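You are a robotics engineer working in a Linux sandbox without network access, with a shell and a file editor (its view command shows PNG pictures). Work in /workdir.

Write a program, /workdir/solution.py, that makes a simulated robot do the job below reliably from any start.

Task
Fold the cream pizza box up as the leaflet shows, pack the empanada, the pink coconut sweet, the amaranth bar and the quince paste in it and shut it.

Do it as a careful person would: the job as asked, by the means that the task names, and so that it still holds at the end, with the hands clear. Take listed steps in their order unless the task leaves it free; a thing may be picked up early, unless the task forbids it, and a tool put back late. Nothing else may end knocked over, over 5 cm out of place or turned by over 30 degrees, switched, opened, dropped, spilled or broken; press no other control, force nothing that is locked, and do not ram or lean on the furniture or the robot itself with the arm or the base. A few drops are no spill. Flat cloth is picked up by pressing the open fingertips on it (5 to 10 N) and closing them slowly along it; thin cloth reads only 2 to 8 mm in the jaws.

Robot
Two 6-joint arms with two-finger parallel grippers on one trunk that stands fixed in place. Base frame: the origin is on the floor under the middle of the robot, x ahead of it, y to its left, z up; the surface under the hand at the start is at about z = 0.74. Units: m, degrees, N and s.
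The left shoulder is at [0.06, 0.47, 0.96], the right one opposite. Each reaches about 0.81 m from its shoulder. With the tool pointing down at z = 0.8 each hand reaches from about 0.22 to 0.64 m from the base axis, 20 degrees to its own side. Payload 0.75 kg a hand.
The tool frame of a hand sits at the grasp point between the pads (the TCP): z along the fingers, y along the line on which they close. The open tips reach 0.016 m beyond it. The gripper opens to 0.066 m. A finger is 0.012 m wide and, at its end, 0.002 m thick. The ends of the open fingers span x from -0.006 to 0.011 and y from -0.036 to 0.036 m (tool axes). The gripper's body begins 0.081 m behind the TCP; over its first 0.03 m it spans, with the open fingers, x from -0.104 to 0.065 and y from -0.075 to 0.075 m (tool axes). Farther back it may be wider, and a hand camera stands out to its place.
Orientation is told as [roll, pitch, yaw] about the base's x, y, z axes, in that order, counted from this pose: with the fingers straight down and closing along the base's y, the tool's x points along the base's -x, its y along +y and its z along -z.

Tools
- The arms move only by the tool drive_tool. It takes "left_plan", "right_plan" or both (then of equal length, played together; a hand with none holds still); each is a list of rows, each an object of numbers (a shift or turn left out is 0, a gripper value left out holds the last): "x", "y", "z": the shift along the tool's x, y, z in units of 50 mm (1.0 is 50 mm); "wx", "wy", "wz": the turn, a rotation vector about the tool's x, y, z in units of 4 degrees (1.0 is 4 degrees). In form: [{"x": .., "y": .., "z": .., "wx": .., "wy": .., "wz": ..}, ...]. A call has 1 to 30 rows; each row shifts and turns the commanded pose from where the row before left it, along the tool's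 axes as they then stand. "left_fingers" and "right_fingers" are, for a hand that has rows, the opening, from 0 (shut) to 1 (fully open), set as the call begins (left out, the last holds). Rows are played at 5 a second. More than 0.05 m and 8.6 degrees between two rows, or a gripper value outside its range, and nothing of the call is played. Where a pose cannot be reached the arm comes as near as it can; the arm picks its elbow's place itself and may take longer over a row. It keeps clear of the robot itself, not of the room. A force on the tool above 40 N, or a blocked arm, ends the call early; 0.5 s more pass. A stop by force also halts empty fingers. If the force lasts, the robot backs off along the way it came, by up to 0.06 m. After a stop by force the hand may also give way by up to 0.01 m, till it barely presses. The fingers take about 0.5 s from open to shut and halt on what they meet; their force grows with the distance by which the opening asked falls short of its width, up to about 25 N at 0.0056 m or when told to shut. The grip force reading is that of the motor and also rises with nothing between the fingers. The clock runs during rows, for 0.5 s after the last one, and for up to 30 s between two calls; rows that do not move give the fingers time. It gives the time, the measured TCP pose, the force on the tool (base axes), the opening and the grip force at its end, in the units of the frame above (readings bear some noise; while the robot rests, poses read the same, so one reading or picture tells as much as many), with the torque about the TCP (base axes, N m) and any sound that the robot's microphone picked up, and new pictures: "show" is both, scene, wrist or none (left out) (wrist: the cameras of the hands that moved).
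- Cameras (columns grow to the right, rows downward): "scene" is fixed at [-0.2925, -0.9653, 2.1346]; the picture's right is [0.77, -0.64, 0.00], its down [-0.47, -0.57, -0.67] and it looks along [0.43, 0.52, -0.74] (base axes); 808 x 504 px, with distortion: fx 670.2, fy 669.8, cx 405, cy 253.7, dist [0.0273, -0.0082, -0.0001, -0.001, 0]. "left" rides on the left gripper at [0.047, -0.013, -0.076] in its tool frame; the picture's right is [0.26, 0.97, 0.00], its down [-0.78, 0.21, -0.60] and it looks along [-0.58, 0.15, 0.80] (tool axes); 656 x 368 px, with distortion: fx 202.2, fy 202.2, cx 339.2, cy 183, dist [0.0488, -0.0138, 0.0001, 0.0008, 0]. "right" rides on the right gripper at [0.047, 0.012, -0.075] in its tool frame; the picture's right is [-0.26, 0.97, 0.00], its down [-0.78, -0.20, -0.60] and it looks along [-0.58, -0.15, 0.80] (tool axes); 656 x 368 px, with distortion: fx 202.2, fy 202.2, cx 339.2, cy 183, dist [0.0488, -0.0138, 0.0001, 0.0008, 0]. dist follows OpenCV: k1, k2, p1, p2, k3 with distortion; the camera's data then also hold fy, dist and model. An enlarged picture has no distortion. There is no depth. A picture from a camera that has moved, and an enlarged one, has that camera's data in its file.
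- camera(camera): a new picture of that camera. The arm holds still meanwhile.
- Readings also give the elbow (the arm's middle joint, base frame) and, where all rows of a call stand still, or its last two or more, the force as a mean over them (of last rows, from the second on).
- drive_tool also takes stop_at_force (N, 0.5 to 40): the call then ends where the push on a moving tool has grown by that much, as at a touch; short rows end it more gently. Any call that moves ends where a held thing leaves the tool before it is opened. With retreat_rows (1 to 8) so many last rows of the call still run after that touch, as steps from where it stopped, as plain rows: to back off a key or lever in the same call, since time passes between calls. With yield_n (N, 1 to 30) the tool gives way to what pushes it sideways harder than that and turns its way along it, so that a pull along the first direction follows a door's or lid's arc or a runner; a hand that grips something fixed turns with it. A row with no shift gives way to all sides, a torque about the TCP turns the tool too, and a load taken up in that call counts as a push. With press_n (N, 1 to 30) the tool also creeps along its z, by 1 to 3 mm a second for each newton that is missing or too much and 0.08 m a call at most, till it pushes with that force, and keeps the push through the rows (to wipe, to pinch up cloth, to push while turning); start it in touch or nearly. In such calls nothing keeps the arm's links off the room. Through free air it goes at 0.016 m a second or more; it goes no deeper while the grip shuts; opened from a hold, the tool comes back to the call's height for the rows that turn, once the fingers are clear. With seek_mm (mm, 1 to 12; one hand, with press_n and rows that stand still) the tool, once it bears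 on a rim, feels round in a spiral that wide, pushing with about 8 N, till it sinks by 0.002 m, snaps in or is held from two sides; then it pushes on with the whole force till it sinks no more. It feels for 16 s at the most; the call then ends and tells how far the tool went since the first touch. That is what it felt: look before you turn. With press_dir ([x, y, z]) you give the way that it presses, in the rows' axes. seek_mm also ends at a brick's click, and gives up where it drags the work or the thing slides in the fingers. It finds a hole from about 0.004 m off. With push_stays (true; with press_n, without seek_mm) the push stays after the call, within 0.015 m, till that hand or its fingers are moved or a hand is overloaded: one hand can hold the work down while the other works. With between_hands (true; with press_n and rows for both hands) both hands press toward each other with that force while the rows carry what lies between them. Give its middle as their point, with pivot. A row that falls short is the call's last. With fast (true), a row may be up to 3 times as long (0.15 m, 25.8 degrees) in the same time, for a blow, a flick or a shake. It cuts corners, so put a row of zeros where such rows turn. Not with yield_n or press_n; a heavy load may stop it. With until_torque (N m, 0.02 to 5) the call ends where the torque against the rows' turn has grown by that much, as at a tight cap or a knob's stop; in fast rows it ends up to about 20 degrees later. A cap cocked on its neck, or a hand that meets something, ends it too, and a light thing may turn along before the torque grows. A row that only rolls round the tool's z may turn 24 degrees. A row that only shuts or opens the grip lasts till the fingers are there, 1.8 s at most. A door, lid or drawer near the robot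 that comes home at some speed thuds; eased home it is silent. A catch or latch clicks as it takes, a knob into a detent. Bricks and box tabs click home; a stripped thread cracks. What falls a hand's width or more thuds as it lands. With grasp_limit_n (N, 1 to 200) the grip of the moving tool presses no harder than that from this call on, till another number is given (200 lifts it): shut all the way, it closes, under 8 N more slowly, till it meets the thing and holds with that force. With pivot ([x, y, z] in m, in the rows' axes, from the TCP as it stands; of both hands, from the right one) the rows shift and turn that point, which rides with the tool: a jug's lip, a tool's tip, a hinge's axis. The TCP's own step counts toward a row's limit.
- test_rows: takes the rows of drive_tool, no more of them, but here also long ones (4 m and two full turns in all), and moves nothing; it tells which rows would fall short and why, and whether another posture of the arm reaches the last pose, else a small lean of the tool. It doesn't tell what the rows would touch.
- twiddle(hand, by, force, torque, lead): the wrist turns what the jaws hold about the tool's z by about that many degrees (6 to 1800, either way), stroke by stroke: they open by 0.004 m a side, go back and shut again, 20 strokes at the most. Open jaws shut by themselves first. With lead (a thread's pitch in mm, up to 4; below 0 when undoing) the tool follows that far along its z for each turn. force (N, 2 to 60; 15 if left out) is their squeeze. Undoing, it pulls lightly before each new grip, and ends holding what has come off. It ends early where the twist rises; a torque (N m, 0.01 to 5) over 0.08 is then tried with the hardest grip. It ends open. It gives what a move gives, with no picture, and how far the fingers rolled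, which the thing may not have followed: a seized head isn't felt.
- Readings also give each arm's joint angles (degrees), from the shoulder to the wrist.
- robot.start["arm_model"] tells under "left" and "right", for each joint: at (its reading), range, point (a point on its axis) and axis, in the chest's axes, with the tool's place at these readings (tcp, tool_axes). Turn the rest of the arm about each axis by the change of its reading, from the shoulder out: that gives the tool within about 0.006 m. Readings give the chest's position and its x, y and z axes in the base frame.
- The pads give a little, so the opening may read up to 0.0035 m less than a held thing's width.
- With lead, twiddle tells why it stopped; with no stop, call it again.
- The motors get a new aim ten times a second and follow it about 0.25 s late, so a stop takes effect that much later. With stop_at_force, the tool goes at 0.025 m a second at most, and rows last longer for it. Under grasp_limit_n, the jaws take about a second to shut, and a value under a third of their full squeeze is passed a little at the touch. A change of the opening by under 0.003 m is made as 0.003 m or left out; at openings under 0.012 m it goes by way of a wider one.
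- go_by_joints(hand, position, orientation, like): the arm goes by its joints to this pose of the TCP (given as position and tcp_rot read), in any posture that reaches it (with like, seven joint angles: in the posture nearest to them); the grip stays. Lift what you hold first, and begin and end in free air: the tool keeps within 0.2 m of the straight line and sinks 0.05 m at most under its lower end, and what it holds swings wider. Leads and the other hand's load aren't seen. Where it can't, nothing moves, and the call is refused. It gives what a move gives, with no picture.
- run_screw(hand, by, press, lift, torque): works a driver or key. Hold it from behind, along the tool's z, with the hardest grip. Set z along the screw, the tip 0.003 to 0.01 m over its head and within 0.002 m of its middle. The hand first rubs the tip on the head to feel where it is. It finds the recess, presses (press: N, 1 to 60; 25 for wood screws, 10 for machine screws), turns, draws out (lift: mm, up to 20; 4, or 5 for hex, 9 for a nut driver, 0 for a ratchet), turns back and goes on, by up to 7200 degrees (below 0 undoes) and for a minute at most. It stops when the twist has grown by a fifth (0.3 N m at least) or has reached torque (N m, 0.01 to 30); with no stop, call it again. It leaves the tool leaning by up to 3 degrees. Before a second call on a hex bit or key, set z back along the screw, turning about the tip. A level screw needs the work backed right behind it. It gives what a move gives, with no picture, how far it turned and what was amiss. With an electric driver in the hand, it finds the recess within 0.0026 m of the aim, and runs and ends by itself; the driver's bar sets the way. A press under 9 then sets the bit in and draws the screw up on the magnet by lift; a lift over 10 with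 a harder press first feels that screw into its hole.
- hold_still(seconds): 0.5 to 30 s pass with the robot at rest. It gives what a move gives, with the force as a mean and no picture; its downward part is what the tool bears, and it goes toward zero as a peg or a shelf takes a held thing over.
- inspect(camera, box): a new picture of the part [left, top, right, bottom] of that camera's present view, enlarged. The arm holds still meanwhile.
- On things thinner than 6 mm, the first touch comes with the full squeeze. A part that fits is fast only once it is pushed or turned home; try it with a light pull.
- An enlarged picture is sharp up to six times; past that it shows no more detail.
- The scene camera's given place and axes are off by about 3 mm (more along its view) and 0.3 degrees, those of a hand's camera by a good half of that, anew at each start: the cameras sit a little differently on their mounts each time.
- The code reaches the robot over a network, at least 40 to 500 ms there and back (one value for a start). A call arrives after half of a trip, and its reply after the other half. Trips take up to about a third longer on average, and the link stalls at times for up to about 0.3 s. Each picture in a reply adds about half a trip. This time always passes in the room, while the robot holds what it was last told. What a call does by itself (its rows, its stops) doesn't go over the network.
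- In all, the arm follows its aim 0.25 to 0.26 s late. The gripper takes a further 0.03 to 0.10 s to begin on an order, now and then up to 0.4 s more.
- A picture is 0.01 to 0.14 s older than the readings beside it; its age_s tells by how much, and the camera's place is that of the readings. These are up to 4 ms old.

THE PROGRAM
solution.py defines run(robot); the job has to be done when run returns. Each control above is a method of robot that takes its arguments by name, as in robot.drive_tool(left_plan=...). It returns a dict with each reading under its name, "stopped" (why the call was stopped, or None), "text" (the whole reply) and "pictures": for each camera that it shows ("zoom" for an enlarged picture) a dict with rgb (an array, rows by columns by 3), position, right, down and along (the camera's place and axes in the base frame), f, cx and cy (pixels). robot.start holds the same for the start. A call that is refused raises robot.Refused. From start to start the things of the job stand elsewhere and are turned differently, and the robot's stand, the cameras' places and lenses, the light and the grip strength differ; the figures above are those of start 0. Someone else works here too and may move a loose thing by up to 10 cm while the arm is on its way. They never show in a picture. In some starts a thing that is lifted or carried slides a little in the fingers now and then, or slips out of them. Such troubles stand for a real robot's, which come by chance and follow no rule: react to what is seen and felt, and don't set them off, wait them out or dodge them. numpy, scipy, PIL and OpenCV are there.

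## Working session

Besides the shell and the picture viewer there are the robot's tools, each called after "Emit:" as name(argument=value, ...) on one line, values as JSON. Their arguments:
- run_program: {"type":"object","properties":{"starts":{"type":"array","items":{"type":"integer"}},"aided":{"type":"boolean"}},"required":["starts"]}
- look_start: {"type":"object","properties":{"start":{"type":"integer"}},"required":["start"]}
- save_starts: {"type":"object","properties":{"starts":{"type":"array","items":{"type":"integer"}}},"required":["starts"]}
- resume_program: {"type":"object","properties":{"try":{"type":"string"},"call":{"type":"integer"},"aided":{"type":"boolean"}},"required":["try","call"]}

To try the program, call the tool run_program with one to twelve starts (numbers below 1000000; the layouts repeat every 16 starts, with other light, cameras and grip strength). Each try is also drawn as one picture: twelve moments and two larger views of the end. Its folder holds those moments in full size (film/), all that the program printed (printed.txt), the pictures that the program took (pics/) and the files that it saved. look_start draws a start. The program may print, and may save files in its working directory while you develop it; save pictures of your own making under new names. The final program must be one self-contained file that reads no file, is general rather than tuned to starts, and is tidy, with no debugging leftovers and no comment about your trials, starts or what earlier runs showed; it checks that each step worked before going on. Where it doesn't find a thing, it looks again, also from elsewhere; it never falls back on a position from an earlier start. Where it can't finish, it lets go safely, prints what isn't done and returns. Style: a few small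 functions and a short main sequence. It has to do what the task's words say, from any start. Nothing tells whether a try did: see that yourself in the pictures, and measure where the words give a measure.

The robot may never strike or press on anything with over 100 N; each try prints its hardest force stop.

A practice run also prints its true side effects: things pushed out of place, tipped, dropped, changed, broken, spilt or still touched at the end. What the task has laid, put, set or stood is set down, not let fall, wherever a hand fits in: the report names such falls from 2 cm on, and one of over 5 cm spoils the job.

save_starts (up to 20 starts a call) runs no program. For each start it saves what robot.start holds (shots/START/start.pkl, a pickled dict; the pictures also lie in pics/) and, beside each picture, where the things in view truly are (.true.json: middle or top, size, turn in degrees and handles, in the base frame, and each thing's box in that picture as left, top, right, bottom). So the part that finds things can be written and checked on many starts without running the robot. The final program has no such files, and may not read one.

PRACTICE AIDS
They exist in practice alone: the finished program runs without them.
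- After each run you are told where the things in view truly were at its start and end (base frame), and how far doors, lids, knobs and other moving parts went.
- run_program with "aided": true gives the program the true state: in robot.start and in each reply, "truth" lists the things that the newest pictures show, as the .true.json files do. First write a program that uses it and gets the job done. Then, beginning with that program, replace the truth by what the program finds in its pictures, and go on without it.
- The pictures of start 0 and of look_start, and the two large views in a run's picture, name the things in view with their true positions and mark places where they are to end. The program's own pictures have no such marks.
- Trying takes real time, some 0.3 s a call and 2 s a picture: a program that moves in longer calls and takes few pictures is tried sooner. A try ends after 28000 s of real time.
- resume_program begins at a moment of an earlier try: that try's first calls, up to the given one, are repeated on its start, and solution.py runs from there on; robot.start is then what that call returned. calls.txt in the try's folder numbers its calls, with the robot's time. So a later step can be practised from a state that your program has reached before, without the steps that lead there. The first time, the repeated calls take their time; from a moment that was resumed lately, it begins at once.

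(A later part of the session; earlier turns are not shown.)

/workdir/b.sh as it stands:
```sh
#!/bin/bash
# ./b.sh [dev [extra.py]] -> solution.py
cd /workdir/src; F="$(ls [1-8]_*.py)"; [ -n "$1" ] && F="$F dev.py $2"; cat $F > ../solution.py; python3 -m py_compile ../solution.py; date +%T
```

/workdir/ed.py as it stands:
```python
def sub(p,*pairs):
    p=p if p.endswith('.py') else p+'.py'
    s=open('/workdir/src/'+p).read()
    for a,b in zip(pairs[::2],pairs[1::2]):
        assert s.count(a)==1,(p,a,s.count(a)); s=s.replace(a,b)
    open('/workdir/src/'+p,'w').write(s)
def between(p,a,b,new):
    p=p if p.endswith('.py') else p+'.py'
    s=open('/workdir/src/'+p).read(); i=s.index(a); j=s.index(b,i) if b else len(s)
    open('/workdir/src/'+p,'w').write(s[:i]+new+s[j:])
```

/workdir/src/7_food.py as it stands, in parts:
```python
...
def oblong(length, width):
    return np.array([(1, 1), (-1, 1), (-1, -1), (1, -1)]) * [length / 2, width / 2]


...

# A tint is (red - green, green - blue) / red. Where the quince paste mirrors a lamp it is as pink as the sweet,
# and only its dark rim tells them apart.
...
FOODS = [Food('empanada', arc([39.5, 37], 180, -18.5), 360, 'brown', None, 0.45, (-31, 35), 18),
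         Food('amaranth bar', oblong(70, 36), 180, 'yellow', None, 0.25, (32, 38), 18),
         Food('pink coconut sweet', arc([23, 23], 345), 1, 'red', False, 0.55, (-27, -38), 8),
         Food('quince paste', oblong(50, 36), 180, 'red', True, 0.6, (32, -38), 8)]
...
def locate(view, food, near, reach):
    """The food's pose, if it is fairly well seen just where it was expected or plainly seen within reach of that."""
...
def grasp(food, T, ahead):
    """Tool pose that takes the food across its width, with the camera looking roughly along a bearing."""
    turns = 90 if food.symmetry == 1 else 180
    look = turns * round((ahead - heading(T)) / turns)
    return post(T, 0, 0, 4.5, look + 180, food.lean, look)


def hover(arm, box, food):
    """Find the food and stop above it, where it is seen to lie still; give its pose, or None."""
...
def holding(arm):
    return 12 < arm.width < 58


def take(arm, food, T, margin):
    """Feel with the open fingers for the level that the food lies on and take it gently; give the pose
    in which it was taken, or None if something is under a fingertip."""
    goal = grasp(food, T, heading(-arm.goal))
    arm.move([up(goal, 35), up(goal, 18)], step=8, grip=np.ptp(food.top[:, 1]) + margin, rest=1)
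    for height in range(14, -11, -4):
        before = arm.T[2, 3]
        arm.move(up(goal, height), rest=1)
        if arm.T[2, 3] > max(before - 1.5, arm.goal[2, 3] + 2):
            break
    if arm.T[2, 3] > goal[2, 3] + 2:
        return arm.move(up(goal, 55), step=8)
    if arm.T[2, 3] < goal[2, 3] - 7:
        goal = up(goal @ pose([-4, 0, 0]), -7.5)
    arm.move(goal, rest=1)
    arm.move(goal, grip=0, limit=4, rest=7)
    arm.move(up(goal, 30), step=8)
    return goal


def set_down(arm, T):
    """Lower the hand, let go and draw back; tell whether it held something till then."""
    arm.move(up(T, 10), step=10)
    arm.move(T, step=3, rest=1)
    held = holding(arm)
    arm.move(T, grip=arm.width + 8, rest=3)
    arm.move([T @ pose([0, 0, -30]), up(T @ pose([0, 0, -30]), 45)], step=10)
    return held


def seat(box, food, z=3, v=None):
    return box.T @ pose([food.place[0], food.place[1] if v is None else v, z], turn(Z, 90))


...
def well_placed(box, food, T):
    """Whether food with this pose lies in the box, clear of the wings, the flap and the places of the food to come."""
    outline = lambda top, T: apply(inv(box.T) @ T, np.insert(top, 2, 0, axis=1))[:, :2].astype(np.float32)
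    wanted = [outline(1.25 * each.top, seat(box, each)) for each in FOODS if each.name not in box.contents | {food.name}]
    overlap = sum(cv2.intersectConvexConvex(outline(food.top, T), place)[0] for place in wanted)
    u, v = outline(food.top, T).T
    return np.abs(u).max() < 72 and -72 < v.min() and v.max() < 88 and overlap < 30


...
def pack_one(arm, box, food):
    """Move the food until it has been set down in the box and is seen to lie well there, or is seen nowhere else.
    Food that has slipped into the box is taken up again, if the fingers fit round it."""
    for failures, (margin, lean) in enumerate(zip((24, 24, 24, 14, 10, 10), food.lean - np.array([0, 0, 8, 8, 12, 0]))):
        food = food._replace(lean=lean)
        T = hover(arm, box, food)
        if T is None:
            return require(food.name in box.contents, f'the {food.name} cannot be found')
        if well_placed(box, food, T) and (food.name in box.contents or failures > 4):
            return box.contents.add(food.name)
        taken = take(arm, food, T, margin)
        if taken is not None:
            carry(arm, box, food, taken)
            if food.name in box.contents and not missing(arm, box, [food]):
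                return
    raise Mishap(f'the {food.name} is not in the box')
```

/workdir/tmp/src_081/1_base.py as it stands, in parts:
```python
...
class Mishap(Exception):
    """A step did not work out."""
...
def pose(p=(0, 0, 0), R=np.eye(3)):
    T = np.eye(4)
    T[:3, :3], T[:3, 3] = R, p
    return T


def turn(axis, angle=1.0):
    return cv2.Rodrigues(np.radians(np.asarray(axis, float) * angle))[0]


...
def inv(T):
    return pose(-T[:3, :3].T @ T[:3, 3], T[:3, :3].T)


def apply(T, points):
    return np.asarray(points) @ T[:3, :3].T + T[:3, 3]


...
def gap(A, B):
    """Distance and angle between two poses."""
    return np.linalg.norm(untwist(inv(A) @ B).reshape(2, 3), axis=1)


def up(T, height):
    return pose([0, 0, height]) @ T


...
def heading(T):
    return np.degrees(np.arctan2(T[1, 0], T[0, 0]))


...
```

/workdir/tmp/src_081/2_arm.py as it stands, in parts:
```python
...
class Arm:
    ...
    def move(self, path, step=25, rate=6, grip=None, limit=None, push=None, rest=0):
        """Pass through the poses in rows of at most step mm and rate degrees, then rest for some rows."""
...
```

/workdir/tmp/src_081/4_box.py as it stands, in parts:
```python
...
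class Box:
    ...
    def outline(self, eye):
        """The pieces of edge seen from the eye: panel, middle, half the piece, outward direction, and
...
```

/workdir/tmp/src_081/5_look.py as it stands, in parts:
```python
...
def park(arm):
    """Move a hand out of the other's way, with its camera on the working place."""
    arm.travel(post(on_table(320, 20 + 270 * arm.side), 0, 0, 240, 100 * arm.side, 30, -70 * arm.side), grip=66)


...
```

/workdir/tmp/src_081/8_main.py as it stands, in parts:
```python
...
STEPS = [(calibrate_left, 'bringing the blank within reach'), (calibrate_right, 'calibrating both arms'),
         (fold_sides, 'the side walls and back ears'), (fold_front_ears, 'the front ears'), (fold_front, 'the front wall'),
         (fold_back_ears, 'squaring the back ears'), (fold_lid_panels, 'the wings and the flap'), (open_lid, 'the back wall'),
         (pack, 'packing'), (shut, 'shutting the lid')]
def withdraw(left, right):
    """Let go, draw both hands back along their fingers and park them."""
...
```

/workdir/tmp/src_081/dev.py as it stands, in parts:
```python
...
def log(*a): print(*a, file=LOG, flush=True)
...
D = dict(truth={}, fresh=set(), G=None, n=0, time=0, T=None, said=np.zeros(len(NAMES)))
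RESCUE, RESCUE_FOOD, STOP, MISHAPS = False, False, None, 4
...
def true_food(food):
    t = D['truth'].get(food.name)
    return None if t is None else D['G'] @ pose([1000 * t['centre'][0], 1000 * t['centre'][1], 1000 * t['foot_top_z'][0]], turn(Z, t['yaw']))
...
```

```bash
cd /workdir && rm -rf runs/*/data; ls src tmp/*.py | tr '\n' ' '; grep -l . runs/*/log.txt | wc -l; grep -H "left the tool" runs/*/log.txt | cut -c1-140 | tail -40; cat src/5_look.py | sed -n '60,154p'
```

```text
tmp/an1.py tmp/an2.py tmp/an3.py tmp/an4.py tmp/an5.py tmp/an6.py tmp/an7.py tmp/an8.py tmp/c1.py tmp/c2.py tmp/c3.py tmp/c4.py tmp/cal.py tmp/cr.py tmp/design.py tmp/design2.py tmp/e.py tmp/fb.py tmp/fd.py tmp/final.py tmp/fitdrag.py tmp/fr.py tmp/fs.py tmp/lid.py tmp/lid2.py tmp/sheet240.py tmp/solution_081.py tmp/solution_088.py tmp/srch.py tmp/sv.py tmp/sv2.py tmp/t1.py tmp/t2.py tmp/t3.py tmp/top.py tmp/wb.py tmp/wb2.py  src: 1_base.py 2_arm.py 3_view.py 4_box.py 5_look.py 6_fold.py 7_food.py 8_main.py dev.py x_crimp.py x_drag.py x_hold.py x_lid.py x_seat.py x_stop.py 134
runs/066_start15/log.txt:  STOP roll_front stopped (right hand): the held thing left the tool; the commanded pose
runs/067_start16/log.txt:  STOP roll_front stopped in row 3 (right hand): the held thing left the tool; the comma
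runs/067_start16/log.txt:  STOP roll_front stopped (right hand): the held thing left the tool; the commanded pose
runs/067_start20/log.txt:  STOP roll_front stopped in row 2 (right hand): the held thing left the tool; the comma
runs/067_start20/log.txt:  STOP roll_front stopped (right hand): the held thing left the tool; the commanded pose
runs/067_start20/log.txt:  STOP roll_front stopped in row 2 (right hand): the held thing left the tool; the comma
runs/067_start23/log.txt:  STOP roll_front stopped in row 2 (right hand): the held thing left the tool; the comma
runs/067_start23/log.txt:  STOP roll_front stopped in row 2 (right hand): the held thing left the tool; the comma
runs/067_start29/log.txt:  STOP roll_front stopped in row 3 (right hand): the held thing left the tool; the comma
runs/067_start29/log.txt:  STOP roll_front stopped (right hand): the held thing left the tool; the commanded pose
runs/067_start29/log.txt:  STOP roll_front stopped in row 2 (right hand): the held thing left the tool; the comma
runs/067_start29/log.txt:  STOP roll_front stopped (right hand): the held thing left the tool; the commanded pose
runs/074_start48/log.txt:  STOP roll_front stopped in row 3 (right hand): the held thing left the tool; the comma
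runs/074_start52/log.txt:  STOP roll_front stopped in row 2 (right hand): the held thing left the tool; the comma
runs/074_start52/log.txt:  STOP roll_front stopped in row 2 (right hand): the held thing left the tool; the comma
runs/074_start58/log.txt:  STOP roll_front stopped in row 2 (right hand): the held thing left the tool; the comma
runs/074_start61/log.txt:  STOP roll_front stopped in row 2 (right hand): the held thing left the tool; the comma
runs/074_start61/log.txt:  STOP roll_front stopped in row 2 (right hand): the held thing left the tool; the comma
runs/080_start143/log.txt:  STOP roll_front stopped in row 2 (right hand): the held thing left the tool; the comma
runs/080_start147/log.txt:  STOP roll_front stopped in row 2 (right hand): the held thing left the tool; the comma
runs/080_start147/log.txt:  STOP roll_front stopped in row 2 (right hand): the held thing left the tool; the comma
runs/080_start147/log.txt:  STOP roll_front stopped (right hand): the held thing left the tool; the commanded pose
runs/080_start148/log.txt:  STOP pinch_ear:left stopped in row 3 (left hand): the held thing left the tool; the comman
runs/080_start150/log.txt:  STOP roll_front stopped in row 2 (right hand): the held thing left the tool; the comma
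runs/080_start150/log.txt:  STOP roll_front stopped in row 3 (right hand): the held thing left the tool; the comma
runs/080_start91/log.txt:  STOP crimp:WR stopped in row 3 (left hand): the held thing left the tool; the comman
runs/080_start93/log.txt:  STOP roll_front stopped in row 2 (right hand): the held thing left the tool; the comma
runs/082_start202/log.txt:  STOP roll_front stopped in row 4 (right hand): the held thing left the tool; the comma
runs/082_start204/log.txt:  STOP roll_front stopped in row 2 (right hand): the held thing left the tool; the comma
runs/082_start208/log.txt:  STOP roll_front stopped in row 2 (right hand): the held thing left the tool; the comma
runs/082_start208/log.txt:  STOP roll_front stopped in row 2 (right hand): the held thing left the tool; the comma
runs/082_start208/log.txt:  STOP pinch_ear:left stopped in row 3 (left hand): the held thing left the tool; the comman
runs/082_start208/log.txt:  STOP crimp:WL stopped in row 8 (left hand): the held thing left the tool; the comman
runs/082_start212/log.txt:  STOP pinch_ear:left stopped in row 3 (left hand): the held thing left the tool; the comman
runs/082_start213/log.txt:  STOP roll_front stopped in row 3 (right hand): the held thing left the tool; the comma
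runs/082_start213/log.txt:  STOP roll_front stopped (right hand): the held thing left the tool; the commanded pose
runs/082_start213/log.txt:  STOP roll_front stopped in row 2 (right hand): the held thing left the tool; the comma
runs/082_start214/log.txt:  STOP pinch_ear:left stopped in row 3 (left hand): the held thing left the tool; the comman
runs/082_start220/log.txt:  STOP roll_front stopped in row 4 (right hand): the held thing left the tool; the comma
runs/082_start221/log.txt:  STOP roll_front stopped in row 4 (right hand): the held thing left the tool; the comma
    for stance in STANCES[arm.hand]:
        arm.travel(post(on_table(0, 0), *stance), 100, grip=66)
        shots.append((arm.q, arm.view()))
    arm.gains = white_balance([view for _, view in shots])
    for q, view in shots:
        view.balance(arm.gains)
        anywhere = play > 5 and not sights
        blank = box.searched(view, *((240, 180) if anywhere else (60, 12)))
        blank.track([view], [8, 8, 8, 3, 3, 3])
        sights += filter(None, [sight(arm, q, view, blank)])
        if anywhere and sights:
            box.adopt(blank)
    place = box.T
    adjust(arm, box, place, play, sights)
    for q, view in shots:
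        view.T = arm.true(q) @ inv(arm.fk(q)) @ view.read @ arm.mount
    sights = list(filter(None, [sight(arm, q, view, box.copy()) for q, view in shots]))
    require(adjust(arm, box, place, play, sights) >= least, f'the pictures of the {arm.hand} camera do not agree')
    arm.calibrated = True


def perceive(arm, box):
    """The share of the box's edges that both hand cameras find, and the state of the box that fits them best."""
    def fitted(start, shift, blurs=(1, 0.4, 0.1), cost=0):
        seen = start.copy()
        fit = seen.track(views, [shift, shift, 0.8, 0.2, 0.2, shift / 3], blurs)
        return fit.score - cost, fit, seen

    views, prior = [each.view() for each in (arm, arm.other) if each.calibrated], box.copy()
    prior.doubts = np.minimum(np.hypot(box.doubts, box.slacks), np.maximum(box.doubts, 5.5))
    best = lambda results: max(results, key=lambda result: result[0])
    score, fit, seen = best([fitted(prior, 2.5), fitted(prior, 8, cost=2)])
    if fit.found < 0.5:
        moved = [prior.searched(view, 120, 36) for view in views]
        score, fit, seen = best([(score, fit, seen)] + [fitted(start, 8, cost=12) for start in moved])
    chain = [NAMES.index(name) for name in box.working]
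    if chain and box.doubts[chain[-1]] >= 6 and fit.support[chain[-1]] < 0.35:
        results, start = [(score, fit, seen)], seen.copy()
        start.doubts = prior.doubts.copy()
        start.doubts[chain] = 7
        for start.angles[chain] in product(*[np.arange(0, min(box.angles[i] + 80, 170 / len(chain) + 10), 18) for i in chain]):
            results.append(fitted(start, 2, (1, 0.2), cost=4))
        score, fit, seen = best(results)
    return fit.found, seen


def look(arm, box):
    """Bring the belief about the box up to date; tell whether it was found."""
    found, seen = perceive(arm, box)
    if found > 0.35:
        box.adopt(seen)
    return found > 0.35


def find(arm, box):
    """Look for the box from high up, from several places."""
    for name in box.working:
        box.expect(name, doubt=12)
    for x, y, toward, lean, looking in ((350, 120, 120, 15, -20), (330, 200, 90, 25, -60), (300, 50, 160, 20, 30)):
        arm.travel(post(on_table(x, 20 + y * arm.side), 0, 0, 240, toward * arm.side, lean, looking * arm.side), 240, grip=66)
        if look(arm, box):
            return
    raise Mishap('the box cannot be found')


def approach(arm, box, goal, height=110, **options):
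    """Go to goal() from above, having seen from there that the box is still in its place."""
    for _ in range(3):
        T = goal()
        arm.travel(up(T, max(TABLE + height - T[2, 3], 0)), height, **options)
        if not look(arm, box):
            inspect(arm, box, height + 40)
        if gap(T, goal())[0] < 15:
            return arm.move(goal())
    raise Mishap('the box does not keep its place')


def inspect(arm, box, height=110):
    """Rise and see what has come of the work; rise further if the box is not made out."""
    for rise in (max(TABLE + height - arm.goal[2, 3], 0), 50):
        arm.move(up(arm.goal, rise))
        if look(arm, box):
            return
    raise Mishap('the box is not where it was')


def confirm(arm, box):
    """Look from too near to measure well: keep the belief unless the box has plainly been moved."""
    found, seen = perceive(arm, box)
    if (gap(box.T, seen.T) < (11, 4)).all():
        return found > 0.15
    if found > 0.35:
        box.adopt(seen)
    return found > 0.35
```

```bash
cd /workdir && cp -r src tmp/src_088 && cat > tmp/e.py <<'E'
from ed import *
sub('7_food.py',
'''# A tint is''', '''def outline(top, T):
    return apply(T, np.insert(top, 2, 0, axis=1))[:, :2].astype(np.float32)


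def overlap(shape, others):
    return sum(cv2.intersectConvexConvex(shape, other)[0] for other in others)


# A tint is''')
between('7_food.py', 'def take(', 'def set_down(', '''def feel_down(arm, goal, opening):
    """Lower the fingers till their tips touch something; give how far above the goal that is."""
    arm.move([up(goal, 35), up(goal, 18)], step=8, grip=opening, rest=1)
    for height in range(14, -11, -4):
        before = arm.T[2, 3]
        arm.move(up(goal, height), rest=1)
        if arm.T[2, 3] > max(before - 1.5, arm.goal[2, 3] + 2):
            break
    return arm.T[2, 3] - goal[2, 3]


def take(arm, food, T, margin):
    """Feel with the open fingers for the level that the food lies on and take it gently; give the pose
    in which it was taken, or None if something is under a fingertip."""
    goal = grasp(food, T, heading(-arm.goal))
    level = feel_down(arm, goal, np.ptp(food.top[:, 1]) + margin)
    if level > 2:
        return arm.move(up(goal, 55), step=8)
    if level < -7:
        goal = up(goal @ pose([-4, 0, 0]), -7.5)
    arm.move(goal, rest=1)
    arm.move(goal, grip=0, limit=4, rest=7)
    arm.move(up(goal, 30), step=8)
    return goal


def make_room(arm, food, T):
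    """Push the food along its length to where its neighbours leave room for the fingers."""
    def crowding(shift):
        places = [(food.top, T, shift), (oblong(30, width + 36), frame, shift), (oblong(26, 28), frame, behind(shift))]
        return abs(shift) + sum(overlap(outline(top, along(at) @ place), others) for top, place, at in places)

    goal, (length, width) = grasp(food, T, heading(-arm.goal)), np.ptp(food.top, axis=0)
    frame = pose(T[:3, 3], turn(Z, heading(-goal)))
    along, behind = lambda shift: pose(shift * frame[:3, 0]), lambda shift: -np.sign(shift) * (length / 2 + 16)
    arm.move(up(goal, 140), grip=66)
    view = arm.view()
    seen = [(each.top, locate(view, each, T[:3, 3], 130)) for each in FOODS if each.name != food.name]
    others = [outline(top, place) for top, place in seen if place is not None]
    shift = min(range(-70, 71, 10), key=crowding)
    if shift:
        start = along(behind(shift)) @ goal
        arm.move(up(start, 55), grip=14)
        if feel_down(arm, start, 14) < 2:
            arm.move([up(start, 2), up(along(shift + 10 * np.sign(shift)) @ start, 2)], step=6, rest=1)
        arm.move(up(arm.goal, 55), step=8)


''')
sub('7_food.py',
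'''    outline = lambda top, T: apply(inv(box.T) @ T, np.insert(top, 2, 0, axis=1))[:, :2].astype(np.float32)
    wanted = [outline(1.25 * each.top, seat(box, each)) for each in FOODS if each.name not in box.contents | {food.name}]
    overlap = sum(cv2.intersectConvexConvex(outline(food.top, T), place)[0] for place in wanted)
    u, v = outline(food.top, T).T
    return np.abs(u).max() < 72 and -72 < v.min() and v.max() < 88 and overlap < 30
''', '''    wanted = [outline(1.25 * each.top, seat(box, each)) for each in FOODS if each.name not in box.contents | {food.name}]
    u, v = outline(food.top, inv(box.T) @ T).T
    return np.abs(u).max() < 72 and -72 < v.min() and v.max() < 88 and overlap(outline(food.top, T), wanted) < 30
''',
'''                return
    raise Mishap(f'the {food.name} is not in the box')''', '''                return
        elif gap(T, box.T)[0] > 95:
            make_room(arm, food, T)
    raise Mishap(f'the {food.name} is not in the box')''')
E
PYTHONPATH=. python3 tmp/e.py
cat > src/x_crowd.py <<'E'

room0 = make_room
def truth_line(arm):
    arm.robot.camera(camera='scene'); b = D['truth']['sweets board']
    return ' '.join('%s(%d,%d,%d y%d t%d)' % (f.name[:4], *(1000 * np.array(D['truth'][f.name]['centre']) - [0, 0, 759]), D['truth'][f.name]['yaw'], D['truth'][f.name]['tilt']) for f in FOODS) + ' board(%d,%d)' % tuple(1000 * np.array(b['centre'][:2]))
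def dev_room(arm, food, T):
    room0(arm, food, T); log('  ROOM', truth_line(arm))
make_room = dev_room
def fold_sides(left, right, box):
    global carry, missing
    park(left)
    rng = np.random.default_rng(int(1e5 * abs(left.robot.start['left_position'][0])) + SEED)
    missing = lambda *a: []
    for food in FOODS:
        box.contents = set()
        try:
            T = hover(right, box, food)
            taken = None if T is None else take(right, food, T, 24)
            if taken is None: log('SKIP', food.name); continue
            truth_line(right)
            other = [f for f in FOODS if f is not food][rng.integers(3)]
            R = true_food(other); side = right.goal[:3, 1] * [1, 1, 0]; side *= np.sign(side @ (T - R)[:3, 3])
            d = R[:3, 3] + side * rng.uniform(28, 46) + np.cross(Z, side) * rng.uniform(-25, 25) - T[:3, 3]
            right.move(pose(d * [1, 1, 0]) @ right.goal, step=18); right.move(right.goal, grip=66, rest=4); right.move(up(right.goal, 60))
            log('DROP', food.name[:4], 'at', other.name[:4], truth_line(right))
            def dev_carry(arm, box, f, took):
                if holding(arm):
                    arm.move(up(taken, 30), step=18)
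                    if set_down(arm, taken): box.contents.add(f.name)
            carry = dev_carry
            pack_one(right, box, food); log('GOOD', truth_line(right))
        except Mishap as e:
            log('FAILED', e, truth_line(right)); withdraw(left, right)
SEED = 0
STEPS[2] = (fold_sides, ''); STOP, MISHAPS = 'fold_sides', 0
E
./b.sh dev x_crowd.py
```

```text
11:10:56
```

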